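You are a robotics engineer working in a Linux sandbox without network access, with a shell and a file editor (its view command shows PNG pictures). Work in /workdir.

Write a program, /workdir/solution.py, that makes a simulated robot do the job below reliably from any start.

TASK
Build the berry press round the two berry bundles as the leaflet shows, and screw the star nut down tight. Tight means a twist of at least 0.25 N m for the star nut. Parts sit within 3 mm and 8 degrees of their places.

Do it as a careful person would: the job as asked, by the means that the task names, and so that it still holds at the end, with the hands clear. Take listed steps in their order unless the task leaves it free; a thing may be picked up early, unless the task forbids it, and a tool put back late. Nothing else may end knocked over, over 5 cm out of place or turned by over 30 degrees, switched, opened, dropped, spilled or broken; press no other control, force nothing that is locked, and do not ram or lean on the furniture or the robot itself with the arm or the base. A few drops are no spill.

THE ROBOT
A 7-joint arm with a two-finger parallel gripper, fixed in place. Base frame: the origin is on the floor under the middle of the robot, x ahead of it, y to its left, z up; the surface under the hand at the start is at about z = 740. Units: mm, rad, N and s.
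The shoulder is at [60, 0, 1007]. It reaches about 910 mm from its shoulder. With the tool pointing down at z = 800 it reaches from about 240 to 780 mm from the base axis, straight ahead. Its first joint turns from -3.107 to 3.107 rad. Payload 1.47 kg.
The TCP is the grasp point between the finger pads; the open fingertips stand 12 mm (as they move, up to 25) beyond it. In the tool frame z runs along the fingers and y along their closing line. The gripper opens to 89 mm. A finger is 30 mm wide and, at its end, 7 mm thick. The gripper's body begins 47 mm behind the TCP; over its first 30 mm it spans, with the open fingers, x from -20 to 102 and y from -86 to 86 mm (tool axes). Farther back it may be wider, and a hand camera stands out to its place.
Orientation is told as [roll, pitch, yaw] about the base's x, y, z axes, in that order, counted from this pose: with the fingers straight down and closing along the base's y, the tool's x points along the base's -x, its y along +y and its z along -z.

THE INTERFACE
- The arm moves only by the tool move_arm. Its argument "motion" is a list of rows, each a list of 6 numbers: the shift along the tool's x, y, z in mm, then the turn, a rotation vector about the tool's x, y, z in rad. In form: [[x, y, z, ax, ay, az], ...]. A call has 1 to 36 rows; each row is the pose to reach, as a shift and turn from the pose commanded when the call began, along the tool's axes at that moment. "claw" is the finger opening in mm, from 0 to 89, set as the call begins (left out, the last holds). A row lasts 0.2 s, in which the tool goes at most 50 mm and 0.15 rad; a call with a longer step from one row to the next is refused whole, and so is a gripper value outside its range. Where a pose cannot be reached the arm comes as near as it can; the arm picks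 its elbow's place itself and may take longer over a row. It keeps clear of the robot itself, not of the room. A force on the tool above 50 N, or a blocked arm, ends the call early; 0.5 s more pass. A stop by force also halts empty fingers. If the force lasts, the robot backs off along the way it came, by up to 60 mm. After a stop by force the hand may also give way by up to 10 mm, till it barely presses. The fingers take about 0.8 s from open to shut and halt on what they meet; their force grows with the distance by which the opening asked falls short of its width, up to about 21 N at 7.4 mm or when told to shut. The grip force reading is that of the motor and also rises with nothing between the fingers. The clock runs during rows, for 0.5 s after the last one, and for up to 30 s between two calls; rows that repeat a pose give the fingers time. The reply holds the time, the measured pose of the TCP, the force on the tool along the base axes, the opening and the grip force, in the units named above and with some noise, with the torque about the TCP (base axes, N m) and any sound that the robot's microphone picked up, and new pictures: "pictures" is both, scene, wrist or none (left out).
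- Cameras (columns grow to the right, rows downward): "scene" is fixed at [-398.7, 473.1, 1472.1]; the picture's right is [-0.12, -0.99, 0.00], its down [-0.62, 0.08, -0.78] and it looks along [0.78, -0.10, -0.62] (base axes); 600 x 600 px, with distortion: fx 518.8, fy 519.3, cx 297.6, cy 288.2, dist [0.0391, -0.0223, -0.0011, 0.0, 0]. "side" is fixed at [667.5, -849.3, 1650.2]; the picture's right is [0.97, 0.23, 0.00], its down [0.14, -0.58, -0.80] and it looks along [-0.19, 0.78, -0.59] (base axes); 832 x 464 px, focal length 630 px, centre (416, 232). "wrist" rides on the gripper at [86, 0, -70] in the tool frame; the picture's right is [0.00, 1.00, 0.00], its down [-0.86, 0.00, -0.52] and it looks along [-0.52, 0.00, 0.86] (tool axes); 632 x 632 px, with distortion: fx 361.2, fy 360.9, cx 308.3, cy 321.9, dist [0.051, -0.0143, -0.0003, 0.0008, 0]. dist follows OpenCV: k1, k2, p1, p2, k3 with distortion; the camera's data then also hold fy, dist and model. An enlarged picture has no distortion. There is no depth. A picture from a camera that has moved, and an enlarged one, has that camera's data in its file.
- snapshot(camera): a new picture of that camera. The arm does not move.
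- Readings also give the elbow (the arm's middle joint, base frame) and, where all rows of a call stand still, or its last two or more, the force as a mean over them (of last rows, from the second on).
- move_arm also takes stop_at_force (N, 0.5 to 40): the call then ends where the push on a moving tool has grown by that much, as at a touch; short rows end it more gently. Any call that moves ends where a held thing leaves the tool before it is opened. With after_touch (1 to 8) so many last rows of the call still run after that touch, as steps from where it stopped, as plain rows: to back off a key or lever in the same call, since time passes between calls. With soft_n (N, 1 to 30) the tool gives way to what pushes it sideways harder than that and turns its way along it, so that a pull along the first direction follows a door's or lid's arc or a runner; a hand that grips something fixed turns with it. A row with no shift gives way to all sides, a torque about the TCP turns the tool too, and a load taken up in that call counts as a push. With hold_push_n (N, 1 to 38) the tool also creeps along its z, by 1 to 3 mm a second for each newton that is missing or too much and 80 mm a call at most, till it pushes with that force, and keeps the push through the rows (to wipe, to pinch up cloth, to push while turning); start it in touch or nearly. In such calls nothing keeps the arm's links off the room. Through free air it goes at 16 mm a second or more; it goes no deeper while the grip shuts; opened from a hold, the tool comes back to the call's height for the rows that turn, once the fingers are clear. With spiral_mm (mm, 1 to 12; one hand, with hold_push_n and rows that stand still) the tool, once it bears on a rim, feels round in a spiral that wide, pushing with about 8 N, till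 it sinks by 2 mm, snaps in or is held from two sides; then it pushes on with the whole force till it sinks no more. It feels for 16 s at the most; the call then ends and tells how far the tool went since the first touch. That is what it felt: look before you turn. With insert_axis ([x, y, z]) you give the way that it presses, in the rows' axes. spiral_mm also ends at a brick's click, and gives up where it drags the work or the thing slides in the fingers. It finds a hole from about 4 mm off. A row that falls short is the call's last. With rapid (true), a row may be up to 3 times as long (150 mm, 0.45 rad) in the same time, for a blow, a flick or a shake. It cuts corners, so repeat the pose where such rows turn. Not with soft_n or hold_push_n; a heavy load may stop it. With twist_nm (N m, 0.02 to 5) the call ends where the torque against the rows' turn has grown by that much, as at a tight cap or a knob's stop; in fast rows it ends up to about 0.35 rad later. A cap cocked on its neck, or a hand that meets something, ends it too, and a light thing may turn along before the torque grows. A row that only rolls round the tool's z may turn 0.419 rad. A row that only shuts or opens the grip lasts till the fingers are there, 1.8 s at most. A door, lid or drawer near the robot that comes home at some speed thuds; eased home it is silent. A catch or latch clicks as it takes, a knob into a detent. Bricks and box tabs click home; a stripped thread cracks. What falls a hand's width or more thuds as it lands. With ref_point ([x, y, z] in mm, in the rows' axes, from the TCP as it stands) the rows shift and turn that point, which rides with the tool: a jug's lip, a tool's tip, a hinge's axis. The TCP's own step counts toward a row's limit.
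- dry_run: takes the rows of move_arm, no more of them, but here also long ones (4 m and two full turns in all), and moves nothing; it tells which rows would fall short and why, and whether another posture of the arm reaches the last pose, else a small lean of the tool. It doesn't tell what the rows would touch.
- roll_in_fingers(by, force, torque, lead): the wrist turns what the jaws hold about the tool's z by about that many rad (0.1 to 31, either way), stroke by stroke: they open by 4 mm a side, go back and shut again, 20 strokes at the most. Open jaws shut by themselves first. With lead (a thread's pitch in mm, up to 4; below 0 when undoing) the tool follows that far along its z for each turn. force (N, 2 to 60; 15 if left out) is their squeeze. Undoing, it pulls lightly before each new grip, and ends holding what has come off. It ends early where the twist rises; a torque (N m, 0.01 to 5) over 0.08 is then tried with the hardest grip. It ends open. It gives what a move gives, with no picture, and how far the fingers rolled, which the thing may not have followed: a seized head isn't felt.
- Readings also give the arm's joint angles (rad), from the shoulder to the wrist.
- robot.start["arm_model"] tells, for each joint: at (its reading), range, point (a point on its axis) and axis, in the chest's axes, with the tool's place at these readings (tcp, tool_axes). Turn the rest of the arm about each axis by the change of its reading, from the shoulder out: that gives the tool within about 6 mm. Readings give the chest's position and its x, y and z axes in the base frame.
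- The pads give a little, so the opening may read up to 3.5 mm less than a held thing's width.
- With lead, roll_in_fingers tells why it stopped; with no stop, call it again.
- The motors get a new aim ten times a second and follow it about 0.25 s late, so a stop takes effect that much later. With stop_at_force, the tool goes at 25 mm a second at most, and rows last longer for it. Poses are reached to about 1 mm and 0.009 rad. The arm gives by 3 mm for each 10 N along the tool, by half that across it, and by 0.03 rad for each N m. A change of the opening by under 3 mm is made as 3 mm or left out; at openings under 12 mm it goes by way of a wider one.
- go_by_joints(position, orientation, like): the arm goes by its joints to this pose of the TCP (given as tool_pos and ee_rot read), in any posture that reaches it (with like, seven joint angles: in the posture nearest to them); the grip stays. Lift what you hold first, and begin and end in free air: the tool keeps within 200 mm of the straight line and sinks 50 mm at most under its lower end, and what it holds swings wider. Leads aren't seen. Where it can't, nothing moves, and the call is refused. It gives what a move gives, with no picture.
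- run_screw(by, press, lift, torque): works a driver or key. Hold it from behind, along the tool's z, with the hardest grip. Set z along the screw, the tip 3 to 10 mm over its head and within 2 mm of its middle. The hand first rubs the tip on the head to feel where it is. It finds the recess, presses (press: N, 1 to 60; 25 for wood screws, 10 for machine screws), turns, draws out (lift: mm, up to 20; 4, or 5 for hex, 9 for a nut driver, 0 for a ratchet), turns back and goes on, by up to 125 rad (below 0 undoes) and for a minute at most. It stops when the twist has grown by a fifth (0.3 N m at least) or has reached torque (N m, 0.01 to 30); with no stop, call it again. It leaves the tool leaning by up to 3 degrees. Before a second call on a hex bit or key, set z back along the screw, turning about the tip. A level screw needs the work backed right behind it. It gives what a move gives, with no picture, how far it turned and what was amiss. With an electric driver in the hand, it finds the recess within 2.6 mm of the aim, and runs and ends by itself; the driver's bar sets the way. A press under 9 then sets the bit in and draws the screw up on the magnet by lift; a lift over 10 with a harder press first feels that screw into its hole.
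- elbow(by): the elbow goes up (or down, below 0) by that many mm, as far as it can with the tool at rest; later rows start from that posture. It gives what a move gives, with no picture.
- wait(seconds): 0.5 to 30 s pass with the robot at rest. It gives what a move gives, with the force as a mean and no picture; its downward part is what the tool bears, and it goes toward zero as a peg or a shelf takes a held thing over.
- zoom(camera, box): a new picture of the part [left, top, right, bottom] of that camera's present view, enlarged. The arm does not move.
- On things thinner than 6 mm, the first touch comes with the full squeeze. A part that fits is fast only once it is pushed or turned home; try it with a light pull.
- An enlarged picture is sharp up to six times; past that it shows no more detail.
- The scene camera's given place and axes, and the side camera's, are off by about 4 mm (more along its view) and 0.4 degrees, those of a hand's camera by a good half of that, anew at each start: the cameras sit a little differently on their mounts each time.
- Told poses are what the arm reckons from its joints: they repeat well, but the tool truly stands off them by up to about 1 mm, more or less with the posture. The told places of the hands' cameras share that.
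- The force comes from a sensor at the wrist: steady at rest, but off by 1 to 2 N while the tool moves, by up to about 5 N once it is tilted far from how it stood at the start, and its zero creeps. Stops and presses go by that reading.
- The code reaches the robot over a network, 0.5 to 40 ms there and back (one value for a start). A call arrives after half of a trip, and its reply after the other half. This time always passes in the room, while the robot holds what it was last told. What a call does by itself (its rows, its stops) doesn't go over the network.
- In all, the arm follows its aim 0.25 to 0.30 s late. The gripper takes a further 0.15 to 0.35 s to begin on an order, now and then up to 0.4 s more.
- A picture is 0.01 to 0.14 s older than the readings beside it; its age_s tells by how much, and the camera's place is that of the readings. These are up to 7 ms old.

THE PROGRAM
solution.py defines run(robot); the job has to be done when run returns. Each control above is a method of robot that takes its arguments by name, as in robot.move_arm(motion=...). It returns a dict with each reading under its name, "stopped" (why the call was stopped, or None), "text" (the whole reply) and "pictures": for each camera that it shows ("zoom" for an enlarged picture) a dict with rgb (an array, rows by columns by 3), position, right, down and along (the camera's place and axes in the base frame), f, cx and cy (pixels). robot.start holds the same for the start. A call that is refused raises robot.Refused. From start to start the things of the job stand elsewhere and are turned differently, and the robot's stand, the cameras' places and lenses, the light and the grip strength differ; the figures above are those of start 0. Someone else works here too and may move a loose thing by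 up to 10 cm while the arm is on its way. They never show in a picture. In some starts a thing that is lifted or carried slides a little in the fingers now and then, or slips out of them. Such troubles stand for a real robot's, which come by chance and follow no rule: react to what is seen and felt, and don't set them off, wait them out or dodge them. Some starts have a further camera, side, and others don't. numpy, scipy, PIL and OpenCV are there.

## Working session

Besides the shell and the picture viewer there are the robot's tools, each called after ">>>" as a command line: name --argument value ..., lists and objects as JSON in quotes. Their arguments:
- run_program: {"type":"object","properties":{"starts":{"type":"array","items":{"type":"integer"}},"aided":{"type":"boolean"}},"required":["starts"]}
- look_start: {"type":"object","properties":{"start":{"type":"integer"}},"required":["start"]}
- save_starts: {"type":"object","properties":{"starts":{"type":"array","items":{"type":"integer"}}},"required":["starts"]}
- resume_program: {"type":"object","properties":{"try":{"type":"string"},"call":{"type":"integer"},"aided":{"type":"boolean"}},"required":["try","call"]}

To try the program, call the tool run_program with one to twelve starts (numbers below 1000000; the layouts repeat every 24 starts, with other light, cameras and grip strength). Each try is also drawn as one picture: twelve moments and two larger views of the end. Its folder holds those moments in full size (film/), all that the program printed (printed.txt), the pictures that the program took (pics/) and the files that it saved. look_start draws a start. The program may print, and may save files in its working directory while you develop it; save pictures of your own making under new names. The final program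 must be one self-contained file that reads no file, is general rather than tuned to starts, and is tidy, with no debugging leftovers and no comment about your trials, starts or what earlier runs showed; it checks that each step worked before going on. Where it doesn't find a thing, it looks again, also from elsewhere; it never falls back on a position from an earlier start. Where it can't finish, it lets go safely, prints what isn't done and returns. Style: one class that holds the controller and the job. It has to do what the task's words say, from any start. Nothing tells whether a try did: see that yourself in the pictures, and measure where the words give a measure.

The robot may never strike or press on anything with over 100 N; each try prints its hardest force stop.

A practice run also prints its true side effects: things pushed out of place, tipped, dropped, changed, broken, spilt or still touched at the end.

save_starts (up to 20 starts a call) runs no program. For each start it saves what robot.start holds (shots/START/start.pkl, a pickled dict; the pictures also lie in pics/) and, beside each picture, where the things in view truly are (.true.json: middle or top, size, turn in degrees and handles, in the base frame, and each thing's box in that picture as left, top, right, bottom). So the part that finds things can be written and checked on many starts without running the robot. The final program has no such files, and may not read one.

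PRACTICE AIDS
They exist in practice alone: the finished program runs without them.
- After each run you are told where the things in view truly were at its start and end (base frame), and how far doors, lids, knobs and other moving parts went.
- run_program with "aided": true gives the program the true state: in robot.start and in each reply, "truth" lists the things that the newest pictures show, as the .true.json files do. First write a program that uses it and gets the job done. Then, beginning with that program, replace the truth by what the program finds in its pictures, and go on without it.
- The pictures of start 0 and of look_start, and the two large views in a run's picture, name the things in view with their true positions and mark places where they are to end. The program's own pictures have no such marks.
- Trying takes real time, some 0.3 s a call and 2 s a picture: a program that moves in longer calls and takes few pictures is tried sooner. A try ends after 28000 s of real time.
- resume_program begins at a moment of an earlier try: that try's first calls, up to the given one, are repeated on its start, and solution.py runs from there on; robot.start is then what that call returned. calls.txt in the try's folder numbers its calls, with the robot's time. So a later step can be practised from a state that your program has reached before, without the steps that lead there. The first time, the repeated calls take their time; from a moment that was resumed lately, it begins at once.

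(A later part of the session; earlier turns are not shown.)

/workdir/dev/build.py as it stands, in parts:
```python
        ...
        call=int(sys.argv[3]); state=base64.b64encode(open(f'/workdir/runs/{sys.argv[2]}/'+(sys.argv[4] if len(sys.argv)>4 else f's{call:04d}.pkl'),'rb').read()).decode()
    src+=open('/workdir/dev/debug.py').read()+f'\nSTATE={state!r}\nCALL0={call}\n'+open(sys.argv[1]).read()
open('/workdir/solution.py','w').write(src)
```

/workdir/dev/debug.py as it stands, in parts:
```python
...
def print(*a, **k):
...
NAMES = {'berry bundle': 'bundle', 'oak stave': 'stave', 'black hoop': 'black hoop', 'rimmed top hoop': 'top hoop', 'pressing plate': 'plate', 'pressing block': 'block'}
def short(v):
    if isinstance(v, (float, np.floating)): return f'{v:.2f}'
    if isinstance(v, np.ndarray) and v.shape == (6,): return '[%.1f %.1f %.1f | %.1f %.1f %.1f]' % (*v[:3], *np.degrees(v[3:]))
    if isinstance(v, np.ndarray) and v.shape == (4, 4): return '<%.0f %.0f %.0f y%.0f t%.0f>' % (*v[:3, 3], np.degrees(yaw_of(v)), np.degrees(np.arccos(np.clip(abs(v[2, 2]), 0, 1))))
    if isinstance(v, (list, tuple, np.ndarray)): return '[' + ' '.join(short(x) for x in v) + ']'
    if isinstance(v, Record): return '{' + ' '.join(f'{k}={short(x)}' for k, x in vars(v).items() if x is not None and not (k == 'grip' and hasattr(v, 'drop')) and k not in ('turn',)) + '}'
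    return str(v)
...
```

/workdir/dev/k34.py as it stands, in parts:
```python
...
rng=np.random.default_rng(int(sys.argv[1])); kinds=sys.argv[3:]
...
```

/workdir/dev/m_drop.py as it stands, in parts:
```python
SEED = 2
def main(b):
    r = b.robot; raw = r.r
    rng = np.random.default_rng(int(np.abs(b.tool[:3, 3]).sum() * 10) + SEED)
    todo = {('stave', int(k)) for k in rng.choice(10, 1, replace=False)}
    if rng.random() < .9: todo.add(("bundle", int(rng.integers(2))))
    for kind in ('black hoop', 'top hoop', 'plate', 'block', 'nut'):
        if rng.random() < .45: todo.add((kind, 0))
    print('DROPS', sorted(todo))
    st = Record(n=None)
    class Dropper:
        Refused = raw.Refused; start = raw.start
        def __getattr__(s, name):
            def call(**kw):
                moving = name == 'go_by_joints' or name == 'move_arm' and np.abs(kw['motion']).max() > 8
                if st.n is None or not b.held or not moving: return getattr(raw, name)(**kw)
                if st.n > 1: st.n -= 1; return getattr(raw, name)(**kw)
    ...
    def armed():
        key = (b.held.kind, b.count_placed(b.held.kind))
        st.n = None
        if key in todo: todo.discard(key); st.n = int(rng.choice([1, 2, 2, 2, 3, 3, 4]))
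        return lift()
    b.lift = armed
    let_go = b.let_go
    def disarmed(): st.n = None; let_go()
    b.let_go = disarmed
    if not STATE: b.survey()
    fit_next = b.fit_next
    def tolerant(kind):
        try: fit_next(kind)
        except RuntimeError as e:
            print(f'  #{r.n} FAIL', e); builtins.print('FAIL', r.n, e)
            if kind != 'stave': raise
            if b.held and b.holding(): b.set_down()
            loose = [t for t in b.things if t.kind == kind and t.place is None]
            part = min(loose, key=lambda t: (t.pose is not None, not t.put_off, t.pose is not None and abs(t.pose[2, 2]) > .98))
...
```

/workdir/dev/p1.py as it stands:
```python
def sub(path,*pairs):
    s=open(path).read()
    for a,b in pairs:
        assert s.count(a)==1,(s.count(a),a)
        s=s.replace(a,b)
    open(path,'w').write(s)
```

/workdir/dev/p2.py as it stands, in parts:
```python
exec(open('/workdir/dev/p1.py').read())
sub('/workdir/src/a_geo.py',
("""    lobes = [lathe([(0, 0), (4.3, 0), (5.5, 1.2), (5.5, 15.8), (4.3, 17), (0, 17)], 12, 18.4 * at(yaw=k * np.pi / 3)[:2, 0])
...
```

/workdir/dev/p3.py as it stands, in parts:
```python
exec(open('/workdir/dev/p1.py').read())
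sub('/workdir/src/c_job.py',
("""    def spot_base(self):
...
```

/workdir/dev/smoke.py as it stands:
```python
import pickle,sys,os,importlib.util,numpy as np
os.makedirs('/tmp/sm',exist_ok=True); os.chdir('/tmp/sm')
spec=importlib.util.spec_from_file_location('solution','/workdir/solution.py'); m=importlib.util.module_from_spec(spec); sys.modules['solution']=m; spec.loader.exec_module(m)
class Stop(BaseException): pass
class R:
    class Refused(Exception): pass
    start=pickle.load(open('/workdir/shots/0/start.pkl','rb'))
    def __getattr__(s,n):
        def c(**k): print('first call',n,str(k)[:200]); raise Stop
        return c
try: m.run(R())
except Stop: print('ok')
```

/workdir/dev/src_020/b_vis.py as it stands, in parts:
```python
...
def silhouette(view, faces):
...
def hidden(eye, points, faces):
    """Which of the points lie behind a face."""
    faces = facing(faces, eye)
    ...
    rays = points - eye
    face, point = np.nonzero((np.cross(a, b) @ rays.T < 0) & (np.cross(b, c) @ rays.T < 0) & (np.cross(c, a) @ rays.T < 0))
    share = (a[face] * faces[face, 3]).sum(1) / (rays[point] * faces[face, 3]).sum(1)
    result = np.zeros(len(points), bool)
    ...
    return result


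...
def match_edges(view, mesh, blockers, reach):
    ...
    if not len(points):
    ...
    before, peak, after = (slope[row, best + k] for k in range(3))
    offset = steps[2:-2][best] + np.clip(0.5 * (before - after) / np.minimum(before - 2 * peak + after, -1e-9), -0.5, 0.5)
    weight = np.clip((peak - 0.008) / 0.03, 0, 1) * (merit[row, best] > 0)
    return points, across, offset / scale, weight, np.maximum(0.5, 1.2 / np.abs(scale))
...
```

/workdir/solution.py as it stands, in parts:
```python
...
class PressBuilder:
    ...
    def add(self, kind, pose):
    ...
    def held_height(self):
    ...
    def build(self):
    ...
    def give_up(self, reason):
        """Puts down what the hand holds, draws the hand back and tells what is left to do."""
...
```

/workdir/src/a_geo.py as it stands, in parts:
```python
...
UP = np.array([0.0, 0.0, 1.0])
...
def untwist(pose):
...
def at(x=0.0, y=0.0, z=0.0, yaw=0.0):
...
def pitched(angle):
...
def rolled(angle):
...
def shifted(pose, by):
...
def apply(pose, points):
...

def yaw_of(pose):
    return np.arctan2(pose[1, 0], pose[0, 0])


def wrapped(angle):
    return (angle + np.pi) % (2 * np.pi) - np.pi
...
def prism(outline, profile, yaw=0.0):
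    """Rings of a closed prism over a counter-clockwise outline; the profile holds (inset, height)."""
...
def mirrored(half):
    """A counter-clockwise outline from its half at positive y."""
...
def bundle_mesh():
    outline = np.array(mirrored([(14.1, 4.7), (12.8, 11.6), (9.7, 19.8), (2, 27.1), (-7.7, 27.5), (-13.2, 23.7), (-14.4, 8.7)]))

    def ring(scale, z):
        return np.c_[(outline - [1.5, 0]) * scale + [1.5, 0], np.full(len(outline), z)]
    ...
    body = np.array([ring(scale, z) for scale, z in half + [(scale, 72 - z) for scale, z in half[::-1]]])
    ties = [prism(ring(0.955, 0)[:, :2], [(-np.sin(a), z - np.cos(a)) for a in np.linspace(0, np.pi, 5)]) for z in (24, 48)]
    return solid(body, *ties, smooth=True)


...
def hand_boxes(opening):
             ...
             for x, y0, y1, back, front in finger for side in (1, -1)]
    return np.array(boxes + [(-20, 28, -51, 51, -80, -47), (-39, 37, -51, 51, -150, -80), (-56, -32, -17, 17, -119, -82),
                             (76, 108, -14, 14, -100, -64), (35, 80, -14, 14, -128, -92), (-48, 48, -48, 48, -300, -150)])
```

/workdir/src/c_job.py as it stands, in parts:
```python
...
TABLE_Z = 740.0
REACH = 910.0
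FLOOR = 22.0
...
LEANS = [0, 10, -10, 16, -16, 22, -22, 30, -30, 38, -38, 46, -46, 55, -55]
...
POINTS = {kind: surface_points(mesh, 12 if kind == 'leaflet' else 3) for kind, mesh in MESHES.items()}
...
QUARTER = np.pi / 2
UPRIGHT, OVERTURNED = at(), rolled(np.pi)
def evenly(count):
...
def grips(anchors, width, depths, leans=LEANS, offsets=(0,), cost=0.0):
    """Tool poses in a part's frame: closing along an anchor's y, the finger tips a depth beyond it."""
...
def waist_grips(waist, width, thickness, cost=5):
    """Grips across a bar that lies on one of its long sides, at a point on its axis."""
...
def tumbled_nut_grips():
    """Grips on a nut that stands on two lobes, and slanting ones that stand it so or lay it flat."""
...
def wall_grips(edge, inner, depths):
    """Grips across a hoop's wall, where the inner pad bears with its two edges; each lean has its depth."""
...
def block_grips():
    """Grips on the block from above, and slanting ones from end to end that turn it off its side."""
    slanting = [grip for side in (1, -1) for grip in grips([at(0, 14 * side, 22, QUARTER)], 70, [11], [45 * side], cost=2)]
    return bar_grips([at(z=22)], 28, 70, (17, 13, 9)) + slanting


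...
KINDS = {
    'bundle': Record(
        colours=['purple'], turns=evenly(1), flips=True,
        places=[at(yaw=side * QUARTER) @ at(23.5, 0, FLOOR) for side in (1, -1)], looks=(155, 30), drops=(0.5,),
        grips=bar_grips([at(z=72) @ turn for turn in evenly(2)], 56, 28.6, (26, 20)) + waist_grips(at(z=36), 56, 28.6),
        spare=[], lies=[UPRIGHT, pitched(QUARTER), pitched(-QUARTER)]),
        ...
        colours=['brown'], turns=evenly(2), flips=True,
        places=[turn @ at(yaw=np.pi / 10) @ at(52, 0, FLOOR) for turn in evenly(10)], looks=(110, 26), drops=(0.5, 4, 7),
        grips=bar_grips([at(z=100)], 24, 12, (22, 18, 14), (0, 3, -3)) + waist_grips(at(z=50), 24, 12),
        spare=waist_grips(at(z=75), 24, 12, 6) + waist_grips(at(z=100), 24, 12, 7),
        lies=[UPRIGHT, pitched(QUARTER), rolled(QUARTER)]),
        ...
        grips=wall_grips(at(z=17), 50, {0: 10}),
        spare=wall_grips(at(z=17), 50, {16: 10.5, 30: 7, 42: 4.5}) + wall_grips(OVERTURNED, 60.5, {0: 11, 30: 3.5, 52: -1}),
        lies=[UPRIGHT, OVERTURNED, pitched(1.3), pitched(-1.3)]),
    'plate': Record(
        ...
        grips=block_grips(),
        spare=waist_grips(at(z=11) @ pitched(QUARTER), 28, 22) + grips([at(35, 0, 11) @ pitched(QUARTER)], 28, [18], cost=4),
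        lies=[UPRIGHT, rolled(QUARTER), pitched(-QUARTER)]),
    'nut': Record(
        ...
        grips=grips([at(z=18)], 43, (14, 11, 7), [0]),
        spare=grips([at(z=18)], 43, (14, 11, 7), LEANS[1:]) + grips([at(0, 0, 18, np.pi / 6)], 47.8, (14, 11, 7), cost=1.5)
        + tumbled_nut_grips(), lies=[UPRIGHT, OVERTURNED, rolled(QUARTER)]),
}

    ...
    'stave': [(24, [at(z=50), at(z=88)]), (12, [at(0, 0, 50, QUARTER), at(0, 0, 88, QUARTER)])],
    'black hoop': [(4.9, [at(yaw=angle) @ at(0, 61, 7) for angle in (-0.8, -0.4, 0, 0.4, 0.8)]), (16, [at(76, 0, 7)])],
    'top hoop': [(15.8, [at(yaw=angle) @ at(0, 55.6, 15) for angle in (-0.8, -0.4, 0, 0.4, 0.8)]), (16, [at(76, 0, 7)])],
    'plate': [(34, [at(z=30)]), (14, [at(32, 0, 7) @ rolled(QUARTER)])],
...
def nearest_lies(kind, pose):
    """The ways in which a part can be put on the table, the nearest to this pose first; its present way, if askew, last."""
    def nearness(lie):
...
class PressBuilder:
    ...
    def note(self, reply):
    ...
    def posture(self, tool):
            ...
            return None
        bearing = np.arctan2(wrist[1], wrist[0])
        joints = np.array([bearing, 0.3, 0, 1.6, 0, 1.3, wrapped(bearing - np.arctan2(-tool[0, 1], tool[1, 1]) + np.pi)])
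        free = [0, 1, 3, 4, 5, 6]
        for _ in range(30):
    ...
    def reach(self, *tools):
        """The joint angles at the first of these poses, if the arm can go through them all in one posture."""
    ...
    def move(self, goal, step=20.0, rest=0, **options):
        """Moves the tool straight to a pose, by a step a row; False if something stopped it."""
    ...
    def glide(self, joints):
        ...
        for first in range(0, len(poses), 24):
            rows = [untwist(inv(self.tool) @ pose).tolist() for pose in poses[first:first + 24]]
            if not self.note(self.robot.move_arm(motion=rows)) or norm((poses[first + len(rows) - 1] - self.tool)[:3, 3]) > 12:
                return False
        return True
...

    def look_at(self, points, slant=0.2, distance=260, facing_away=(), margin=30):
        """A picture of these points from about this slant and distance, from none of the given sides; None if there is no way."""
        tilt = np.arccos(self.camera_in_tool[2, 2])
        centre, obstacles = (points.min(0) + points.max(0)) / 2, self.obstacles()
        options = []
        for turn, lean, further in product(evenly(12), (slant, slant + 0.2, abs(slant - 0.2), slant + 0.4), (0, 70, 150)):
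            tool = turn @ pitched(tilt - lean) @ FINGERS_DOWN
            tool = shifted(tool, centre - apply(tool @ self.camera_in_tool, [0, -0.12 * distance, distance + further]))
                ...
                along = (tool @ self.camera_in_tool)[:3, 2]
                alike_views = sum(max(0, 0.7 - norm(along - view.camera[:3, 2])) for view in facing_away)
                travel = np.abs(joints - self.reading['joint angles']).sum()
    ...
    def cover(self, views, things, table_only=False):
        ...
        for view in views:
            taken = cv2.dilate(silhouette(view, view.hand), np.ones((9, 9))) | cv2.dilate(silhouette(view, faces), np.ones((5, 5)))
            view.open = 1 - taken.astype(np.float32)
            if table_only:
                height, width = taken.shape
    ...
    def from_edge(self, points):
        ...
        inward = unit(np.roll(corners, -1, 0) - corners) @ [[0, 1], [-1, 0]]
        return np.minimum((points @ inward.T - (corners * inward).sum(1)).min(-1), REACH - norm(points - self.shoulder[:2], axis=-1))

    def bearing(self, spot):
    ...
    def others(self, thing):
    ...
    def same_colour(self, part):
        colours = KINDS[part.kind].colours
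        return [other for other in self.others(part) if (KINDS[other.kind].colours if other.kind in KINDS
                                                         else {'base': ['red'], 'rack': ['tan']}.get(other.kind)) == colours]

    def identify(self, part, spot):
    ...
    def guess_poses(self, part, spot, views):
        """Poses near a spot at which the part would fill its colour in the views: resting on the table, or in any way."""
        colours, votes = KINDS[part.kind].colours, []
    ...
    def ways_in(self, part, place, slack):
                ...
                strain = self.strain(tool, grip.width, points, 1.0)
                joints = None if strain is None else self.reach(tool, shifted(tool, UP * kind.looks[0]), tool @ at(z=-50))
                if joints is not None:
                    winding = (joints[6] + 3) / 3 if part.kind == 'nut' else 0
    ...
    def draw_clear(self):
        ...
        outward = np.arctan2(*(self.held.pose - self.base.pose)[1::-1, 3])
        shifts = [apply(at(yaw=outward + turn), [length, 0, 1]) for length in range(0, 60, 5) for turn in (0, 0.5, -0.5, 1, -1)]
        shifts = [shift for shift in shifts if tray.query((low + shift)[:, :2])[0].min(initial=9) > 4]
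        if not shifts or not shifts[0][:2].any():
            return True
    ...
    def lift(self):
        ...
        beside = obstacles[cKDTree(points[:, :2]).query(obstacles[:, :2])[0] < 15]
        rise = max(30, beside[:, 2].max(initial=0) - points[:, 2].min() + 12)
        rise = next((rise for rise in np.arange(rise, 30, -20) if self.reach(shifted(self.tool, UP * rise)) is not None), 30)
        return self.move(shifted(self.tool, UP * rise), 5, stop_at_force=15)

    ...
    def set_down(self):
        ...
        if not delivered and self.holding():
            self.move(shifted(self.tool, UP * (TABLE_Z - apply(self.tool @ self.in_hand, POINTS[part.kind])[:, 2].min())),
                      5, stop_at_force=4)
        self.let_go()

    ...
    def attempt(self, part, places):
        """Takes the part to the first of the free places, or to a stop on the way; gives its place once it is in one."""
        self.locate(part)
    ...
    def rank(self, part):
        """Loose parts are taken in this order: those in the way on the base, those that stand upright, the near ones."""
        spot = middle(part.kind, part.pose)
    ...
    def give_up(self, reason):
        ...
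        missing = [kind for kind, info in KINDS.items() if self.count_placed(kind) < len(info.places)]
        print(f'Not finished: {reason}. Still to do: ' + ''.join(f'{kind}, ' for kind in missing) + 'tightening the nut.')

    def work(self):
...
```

```bash
cd /workdir; cat > dev/p4.py <<'E'
exec(open('/workdir/dev/p1.py').read())
sub('/workdir/src/a_geo.py',
("""    outline = np.array(mirrored([(14.1, 4.7), (12.8, 11.6), (9.7, 19.8), (2, 27.1), (-7.7, 27.5), (-13.2, 23.7), (-14.4, 8.7)]))
""","""    outline = np.array(mirrored([(14.1, 4.7), (12.8, 11.6), (9.7, 19.8), (2, 27.1), (-7.7, 27.5), (-13.2, 23.7),
                                 (-14.4, 8.7)]))
"""),
("""    ties = [prism(ring(0.955, 0)[:, :2], [(-np.sin(a), z - np.cos(a)) for a in np.linspace(0, np.pi, 5)]) for z in (24, 48)]
""","""    ties = [prism(ring(0.955, 0)[:, :2], [(-np.sin(a), z - np.cos(a)) for a in np.linspace(0, np.pi, 5)])
            for z in (24, 48)]
"""),
("""    return np.array(boxes + [(-20, 28, -51, 51, -80, -47), (-39, 37, -51, 51, -150, -80), (-56, -32, -17, 17, -119, -82),
                             (76, 108, -14, 14, -100, -64), (35, 80, -14, 14, -128, -92), (-48, 48, -48, 48, -300, -150)])
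""","""    body = [(-20, 28, -51, 51, -80, -47), (-39, 37, -51, 51, -150, -80), (-56, -32, -17, 17, -119, -82),
            (76, 108, -14, 14, -100, -64), (35, 80, -14, 14, -128, -92), (-48, 48, -48, 48, -300, -150)]
    return np.array(boxes + body)
"""))
sub('/workdir/src/b_vis.py',
("""    face, point = np.nonzero((np.cross(a, b) @ rays.T < 0) & (np.cross(b, c) @ rays.T < 0) & (np.cross(c, a) @ rays.T < 0))
""","""    within = (np.cross(a, b) @ rays.T < 0) & (np.cross(b, c) @ rays.T < 0) & (np.cross(c, a) @ rays.T < 0)
    face, point = np.nonzero(within)
"""),
("""    offset = steps[2:-2][best] + np.clip(0.5 * (before - after) / np.minimum(before - 2 * peak + after, -1e-9), -0.5, 0.5)
""","""    vertex = 0.5 * (before - after) / np.minimum(before - 2 * peak + after, -1e-9)
    offset = steps[2:-2][best] + np.clip(vertex, -0.5, 0.5)
"""))
sub('/workdir/src/c_job.py',
("""    slanting = [grip for side in (1, -1) for grip in grips([at(0, 14 * side, 22, QUARTER)], 70, [11], [45 * side], cost=2)]
""","""    slanting = [grip for side in (1, -1)
                for grip in grips([at(0, 14 * side, 22, QUARTER)], 70, [11], [45 * side], cost=2)]
"""),
("""        places=[turn @ at(yaw=np.pi / 10) @ at(52, 0, FLOOR) for turn in evenly(10)], looks=(110, 26), drops=(0.5, 4, 7),
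""","""        places=[turn @ at(yaw=np.pi / 10) @ at(52, 0, FLOOR) for turn in evenly(10)],
        looks=(110, 26), drops=(0.5, 4, 7),
"""),
("""        spare=wall_grips(at(z=17), 50, {16: 10.5, 30: 7, 42: 4.5}) + wall_grips(OVERTURNED, 60.5, {0: 11, 30: 3.5, 52: -1}),
""","""        spare=(wall_grips(at(z=17), 50, {16: 10.5, 30: 7, 42: 4.5})
               + wall_grips(OVERTURNED, 60.5, {0: 11, 30: 3.5, 52: -1})),
"""),
("""        spare=waist_grips(at(z=11) @ pitched(QUARTER), 28, 22) + grips([at(35, 0, 11) @ pitched(QUARTER)], 28, [18], cost=4),
""","""        spare=(waist_grips(at(z=11) @ pitched(QUARTER), 28, 22)
               + grips([at(35, 0, 11) @ pitched(QUARTER)], 28, [18], cost=4)),
"""),
("""        spare=grips([at(z=18)], 43, (14, 11, 7), LEANS[1:]) + grips([at(0, 0, 18, np.pi / 6)], 47.8, (14, 11, 7), cost=1.5)
        + tumbled_nut_grips(), lies=[UPRIGHT, OVERTURNED, rolled(QUARTER)]),
""","""        spare=(grips([at(z=18)], 43, (14, 11, 7), LEANS[1:])
               + grips([at(0, 0, 18, np.pi / 6)], 47.8, (14, 11, 7), cost=1.5) + tumbled_nut_grips()),
        lies=[UPRIGHT, OVERTURNED, rolled(QUARTER)]),
"""),
("[at(yaw=angle) @ at(0, 61, 7) for angle in (-0.8, -0.4, 0, 0.4, 0.8)]","[at(yaw=0.4 * k) @ at(0, 61, 7) for k in range(-2, 3)]"),
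("[at(yaw=angle) @ at(0, 55.6, 15) for angle in (-0.8, -0.4, 0, 0.4, 0.8)]","[at(yaw=0.4 * k) @ at(0, 55.6, 15) for k in range(-2, 3)]"),
("The ways in which a part can be put on the table, the nearest to this pose first; its present way, if askew, last.","The ways to put a part on the table, the nearest to this pose first; its present way, if askew, last."),
("""        bearing = np.arctan2(wrist[1], wrist[0])
        joints = np.array([bearing, 0.3, 0, 1.6, 0, 1.3, wrapped(bearing - np.arctan2(-tool[0, 1], tool[1, 1]) + np.pi)])
""","""        bearing, yaw = np.arctan2(wrist[1], wrist[0]), np.arctan2(-tool[0, 1], tool[1, 1])
        joints = np.array([bearing, 0.3, 0, 1.6, 0, 1.3, wrapped(bearing - yaw + np.pi)])
"""),
("""            rows = [untwist(inv(self.tool) @ pose).tolist() for pose in poses[first:first + 24]]
            if not self.note(self.robot.move_arm(motion=rows)) or norm((poses[first + len(rows) - 1] - self.tool)[:3, 3]) > 12:
""","""            leg = poses[first:first + 24]
            rows = [untwist(inv(self.tool) @ pose).tolist() for pose in leg]
            if not self.note(self.robot.move_arm(motion=rows)) or norm((leg[-1] - self.tool)[:3, 3]) > 12:
"""),
("A picture of these points from about this slant and distance, from none of the given sides; None if there is no way.","A picture of these points from about this slant and distance, unlike the given views; None if no way."),
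("def look_at(self, points, slant=0.2, distance=260, facing_away=(), margin=30):","def look_at(self, points, slant=0.2, distance=260, earlier=(), margin=30):"),
("for view in facing_away)","for view in earlier)"),
("""        options = []
        for turn, lean, further in product(evenly(12), (slant, slant + 0.2, abs(slant - 0.2), slant + 0.4), (0, 70, 150)):
""","""        leans, options = (slant, slant + 0.2, abs(slant - 0.2), slant + 0.4), []
        for turn, lean, further in product(evenly(12), leans, (0, 70, 150)):
"""),
("""            taken = cv2.dilate(silhouette(view, view.hand), np.ones((9, 9))) | cv2.dilate(silhouette(view, faces), np.ones((5, 5)))
""","""            taken = cv2.dilate(silhouette(view, view.hand), np.ones((9, 9)))
            taken |= cv2.dilate(silhouette(view, faces), np.ones((5, 5)))
"""),
("""        return np.minimum((points @ inward.T - (corners * inward).sum(1)).min(-1), REACH - norm(points - self.shoulder[:2], axis=-1))
""","""        within = (points @ inward.T - (corners * inward).sum(1)).min(-1)
        return np.minimum(within, REACH - norm(points - self.shoulder[:2], axis=-1))
"""),
("""        colours = KINDS[part.kind].colours
        return [other for other in self.others(part) if (KINDS[other.kind].colours if other.kind in KINDS
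                                                         else {'base': ['red'], 'rack': ['tan']}.get(other.kind)) == colours]
""","""        colours = {'base': ['red'], 'rack': ['tan']} | {kind: info.colours for kind, info in KINDS.items()}
        return [other for other in self.others(part) if colours.get(other.kind) == colours[part.kind]]
"""),
("Poses near a spot at which the part would fill its colour in the views: resting on the table, or in any way.","Poses near a spot at which the part would fill its colour in the views, at rest on the table or not."),
("""                joints = None if strain is None else self.reach(tool, shifted(tool, UP * kind.looks[0]), tool @ at(z=-50))
""","""                if strain is None:
                    continue
                joints = self.reach(tool, shifted(tool, UP * kind.looks[0]), tool @ at(z=-50))
"""),
("""        shifts = [apply(at(yaw=outward + turn), [length, 0, 1]) for length in range(0, 60, 5) for turn in (0, 0.5, -0.5, 1, -1)]
""","""        shifts = [apply(at(yaw=outward + turn), [length, 0, 1])
                  for length in range(0, 60, 5) for turn in (0, 0.5, -0.5, 1, -1)]
"""),
("""        rise = max(30, beside[:, 2].max(initial=0) - points[:, 2].min() + 12)
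        rise = next((rise for rise in np.arange(rise, 30, -20) if self.reach(shifted(self.tool, UP * rise)) is not None), 30)
""","""        rises = np.arange(beside[:, 2].max(initial=0) - points[:, 2].min() + 12, 30, -20)
        rise = next((rise for rise in rises if self.reach(shifted(self.tool, UP * rise)) is not None), 30)
"""),
("""            self.move(shifted(self.tool, UP * (TABLE_Z - apply(self.tool @ self.in_hand, POINTS[part.kind])[:, 2].min())),
                      5, stop_at_force=4)
""","""            lowest = apply(self.tool @ self.in_hand, POINTS[part.kind])[:, 2].min()
            self.move(shifted(self.tool, UP * (TABLE_Z - lowest)), 5, stop_at_force=4)
"""),
("Takes the part to the first of the free places, or to a stop on the way; gives its place once it is in one.","Takes the part to the first free place, or to a stop on the way; gives its place once it is in one."),
("Loose parts are taken in this order: those in the way on the base, those that stand upright, the near ones.","The order for loose parts: those in the way on the base, those that stand upright, the near ones."),
("""        print(f'Not finished: {reason}. Still to do: ' + ''.join(f'{kind}, ' for kind in missing) + 'tightening the nut.')
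""","""        print(f'Not finished: {reason}. Still to do:', ', '.join(missing + ['tightening the nut.']))
"""),
)
E
python dev/p4.py; python dev/build.py final; awk 'length>120{print FNR": "length": "$0}' solution.py; cat > dev/unused.py <<'E'
import ast,re,collections
s=open('/workdir/solution.py').read(); t=ast.parse(s)
names=collections.Counter(n.id for n in ast.walk(t) if isinstance(n,ast.Name) and isinstance(n.ctx,ast.Load))+collections.Counter(n.attr for n in ast.walk(t) if isinstance(n,ast.Attribute) and isinstance(n.ctx,ast.Load))
for n in ast.walk(t):
    if isinstance(n,ast.FunctionDef):
        if not names[n.name] and n.name not in('run','__init__'): print('unused def',n.name)
        loads={m.id for m in ast.walk(n) if isinstance(m,ast.Name) and isinstance(m.ctx,ast.Load)}
        for m in ast.walk(n):
            if isinstance(m,ast.Name) and isinstance(m.ctx,ast.Store) and m.id not in loads and m.id!='_': print('unused var',n.name,m.id)
            if isinstance(m,ast.arg) and m.arg not in loads and m.arg!='self': print('unused arg',n.name,m.arg)
for n in t.body:
    if isinstance(n,ast.Assign):
        for m in ast.walk(n.targets[0]):
            if isinstance(m,ast.Name) and not names[m.id]: print('unused const',m.id)
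    if isinstance(n,(ast.Import,ast.ImportFrom)):
        for a in n.names:
            if not names[a.asname or a.name]: print('unused import',a.name)
import builtins
defined={n.id for n in ast.walk(t) if isinstance(n,ast.Name) and isinstance(n.ctx,ast.Store)}|{n.name for n in ast.walk(t) if isinstance(n,(ast.FunctionDef,ast.ClassDef,ast.ExceptHandler))}|{n.arg for n in ast.walk(t) if isinstance(n,ast.arg)}|{a.asname or a.name for n in ast.walk(t) if isinstance(n,(ast.Import,ast.ImportFrom)) for a in n.names}|set(dir(builtins))
print('undefined',{n.id for n in ast.walk(t) if isinstance(n,ast.Name)}-defined)
cls=[n for n in t.body if isinstance(n,ast.ClassDef)][0]
have={n.name for n in cls.body if isinstance(n,ast.FunctionDef)}|{n.attr for n in ast.walk(cls) if isinstance(n,ast.Attribute) and isinstance(n.ctx,ast.Store)}
print('missing attrs',{n.attr for n in ast.walk(cls) if isinstance(n,ast.Attribute) and isinstance(n.value,ast.Name) and n.value.id=='self'}-have)
E
python dev/unused.py; python dev/smoke.py; wc solution.py
```

```text
unused def yaw_of
unused var outline_search score
unused var outline_search score
unused var outline_search score
undefined set()
missing attrs set()
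first call go_by_joints {'position': [611.1379019309885, 115.83562053766872, 1195.489192607924], 'orientation': [1.244196967675748e-08, 0.5426705699803862, -2.934692474332169], 'like': [0.20670585616342257, -0.09229964226249
ok
 1657 10345 85734 solution.py
```

```bash
cd /workdir; python - <<'E'
exec(open('/workdir/dev/p1.py').read())
sub('/workdir/src/a_geo.py',("""def yaw_of(pose):
    return np.arctan2(pose[1, 0], pose[0, 0])


""",""))
sub('/workdir/dev/debug.py',("def short(v):","def yaw_of(pose): return np.arctan2(pose[1, 0], pose[0, 0])\ndef short(v):"))
s=open('/workdir/dev/m_drop.py').read()
a=s.index("    todo = {"); b=s.index("    print('DROPS'")
s=s[:a]+"""    todo = set()
    if rng.random() < .5: todo.add(("bundle", int(rng.integers(2))))
    for kind, p in (('black hoop', .3), ('top hoop', .35), ('plate', .35), ('block', .4), ('nut', .8)):
        if rng.random() < p: todo.add((kind, 0))
    skew = [at(*rng.normal(0, 1.0, 2), yaw=rng.choice([-1, 1]) * rng.uniform(.13, .3))] if ('top hoop', 0) not in todo and rng.random() < .7 else []
    line_up = b.line_up
    def skewed(way):
        goal = line_up(way)
        if skew and b.held.kind == 'top hoop' and way.support and b.held_height() < 150: print('SKEW', short(untwist(skew[0]))); return goal @ skew.pop()
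        return goal
    b.line_up = skewed
    fault = [1] if rng.random() < .2 else []
    find_parts = b.find_parts
    def faulty(views):
        if fault: fault.pop(); print('SURVEY FAULT'); raise RuntimeError('test')
        find_parts(views)
    b.find_parts = faulty
"""+s[b:]
s=s.replace("rng.choice([1, 2, 2, 2, 3, 3, 4])","rng.choice([2, 2, 3] if key[0] in ('nut', 'block', 'plate') else [2, 3, 3, 4, 5])").replace("SEED = 2","SEED = 3")
s=s[:s.index("    fit_next = b.fit_next")]+"""    try: b.build()
    except RuntimeError as e: b.give_up(e); raise
"""
open('/workdir/dev/m_drop2.py','w').write(s)
E
python dev/build.py dev/m_drop2.py; python dev/smoke.py; cat /tmp/sm/trace.txt | tail -2; sed -n '/^def main/,$p' solution.py | tail -22; python -u dev/k34.py 5 1 nut 2>&1 | head -8
```

```text
first call go_by_joints {'position': [611.1379019309885, 115.83562053766872, 1195.489192607924], 'orientation': [1.244196967675748e-08, 0.5426705699803862, -2.934692474332169], 'like': [0.20670585616342257, -0.09229964226249
ok
DROPS [('black hoop', 0), ('stave', 1), ('top hoop', 0)]
DROPS [('black hoop', 0), ('nut', 0)]
                more = {a: v for a, v in kw.items() if a != 'motion'}
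                if k: raw.move_arm(motion=[x.tolist() for x in rows[:k]], **more); r.n += 1
                zero = twist(rows[k - 1]) if k else np.eye(4)
                rep = raw.move_arm(motion=[untwist(inv(zero) @ twist(x)).tolist() for x in rows[k:k + 4]], claw=min(89, b.opening + 7), **more)
                b.note(rep); print(f'  #{r.n} DROP', b.held.kind, short(b.tool @ b.in_hand), 'from base', short(inv(b.base.pose) @ b.tool @ b.in_hand))
                rep = dict(raw.move_arm(motion=[[0.0] * 6], claw=0)); r.n += 1; rep['stopped'] = 'test drop'
                return rep
            return call
    r.r = Dropper()
    lift = b.lift
    def armed():
        key = (b.held.kind, b.count_placed(b.held.kind))
        st.n = None
        if key in todo: todo.discard(key); st.n = int(rng.choice([2, 2, 3] if key[0] in ('nut', 'block', 'plate') else [2, 3, 3, 4, 5]))
        return lift()
    b.lift = armed
    let_go = b.let_go
    def disarmed(): st.n = None; let_go()
    b.let_go = disarmed
    if not STATE: b.survey()
    try: b.build()
    except RuntimeError as e: b.give_up(e); raise
0 nut ok 1 <508 53 740 y18 t0> [0. 0. 1.] reach 451 gap 35 t 0
1 nut ok 3 <554 242 761 y-45 t90> [0. 1. 0.] reach 550 gap 15 t 16
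10 nut ok 3 <450 177 758 y114 t0> [ 0.  0. -1.] reach 428 gap 6 t 81
11 nut ok 3 <637 377 761 y133 t90> [0. 1. 0.] reach 689 gap 22 t 23
2 nut ok 4 <611 407 758 y-131 t0> [ 0.  0. -1.] reach 685 gap 12 t 136
3 nut ok 2 <400 121 761 y115 t90> [0. 1. 0.] reach 361 gap 80 t 5
4 nut ok 3 <332 298 761 y-61 t90> [0. 1. 0.] reach 403 gap 31 t 14
5 nut ok 3 <604 85 758 y-25 t0> [ 0.  0. -1.] reach 551 gap 65 t 68
```

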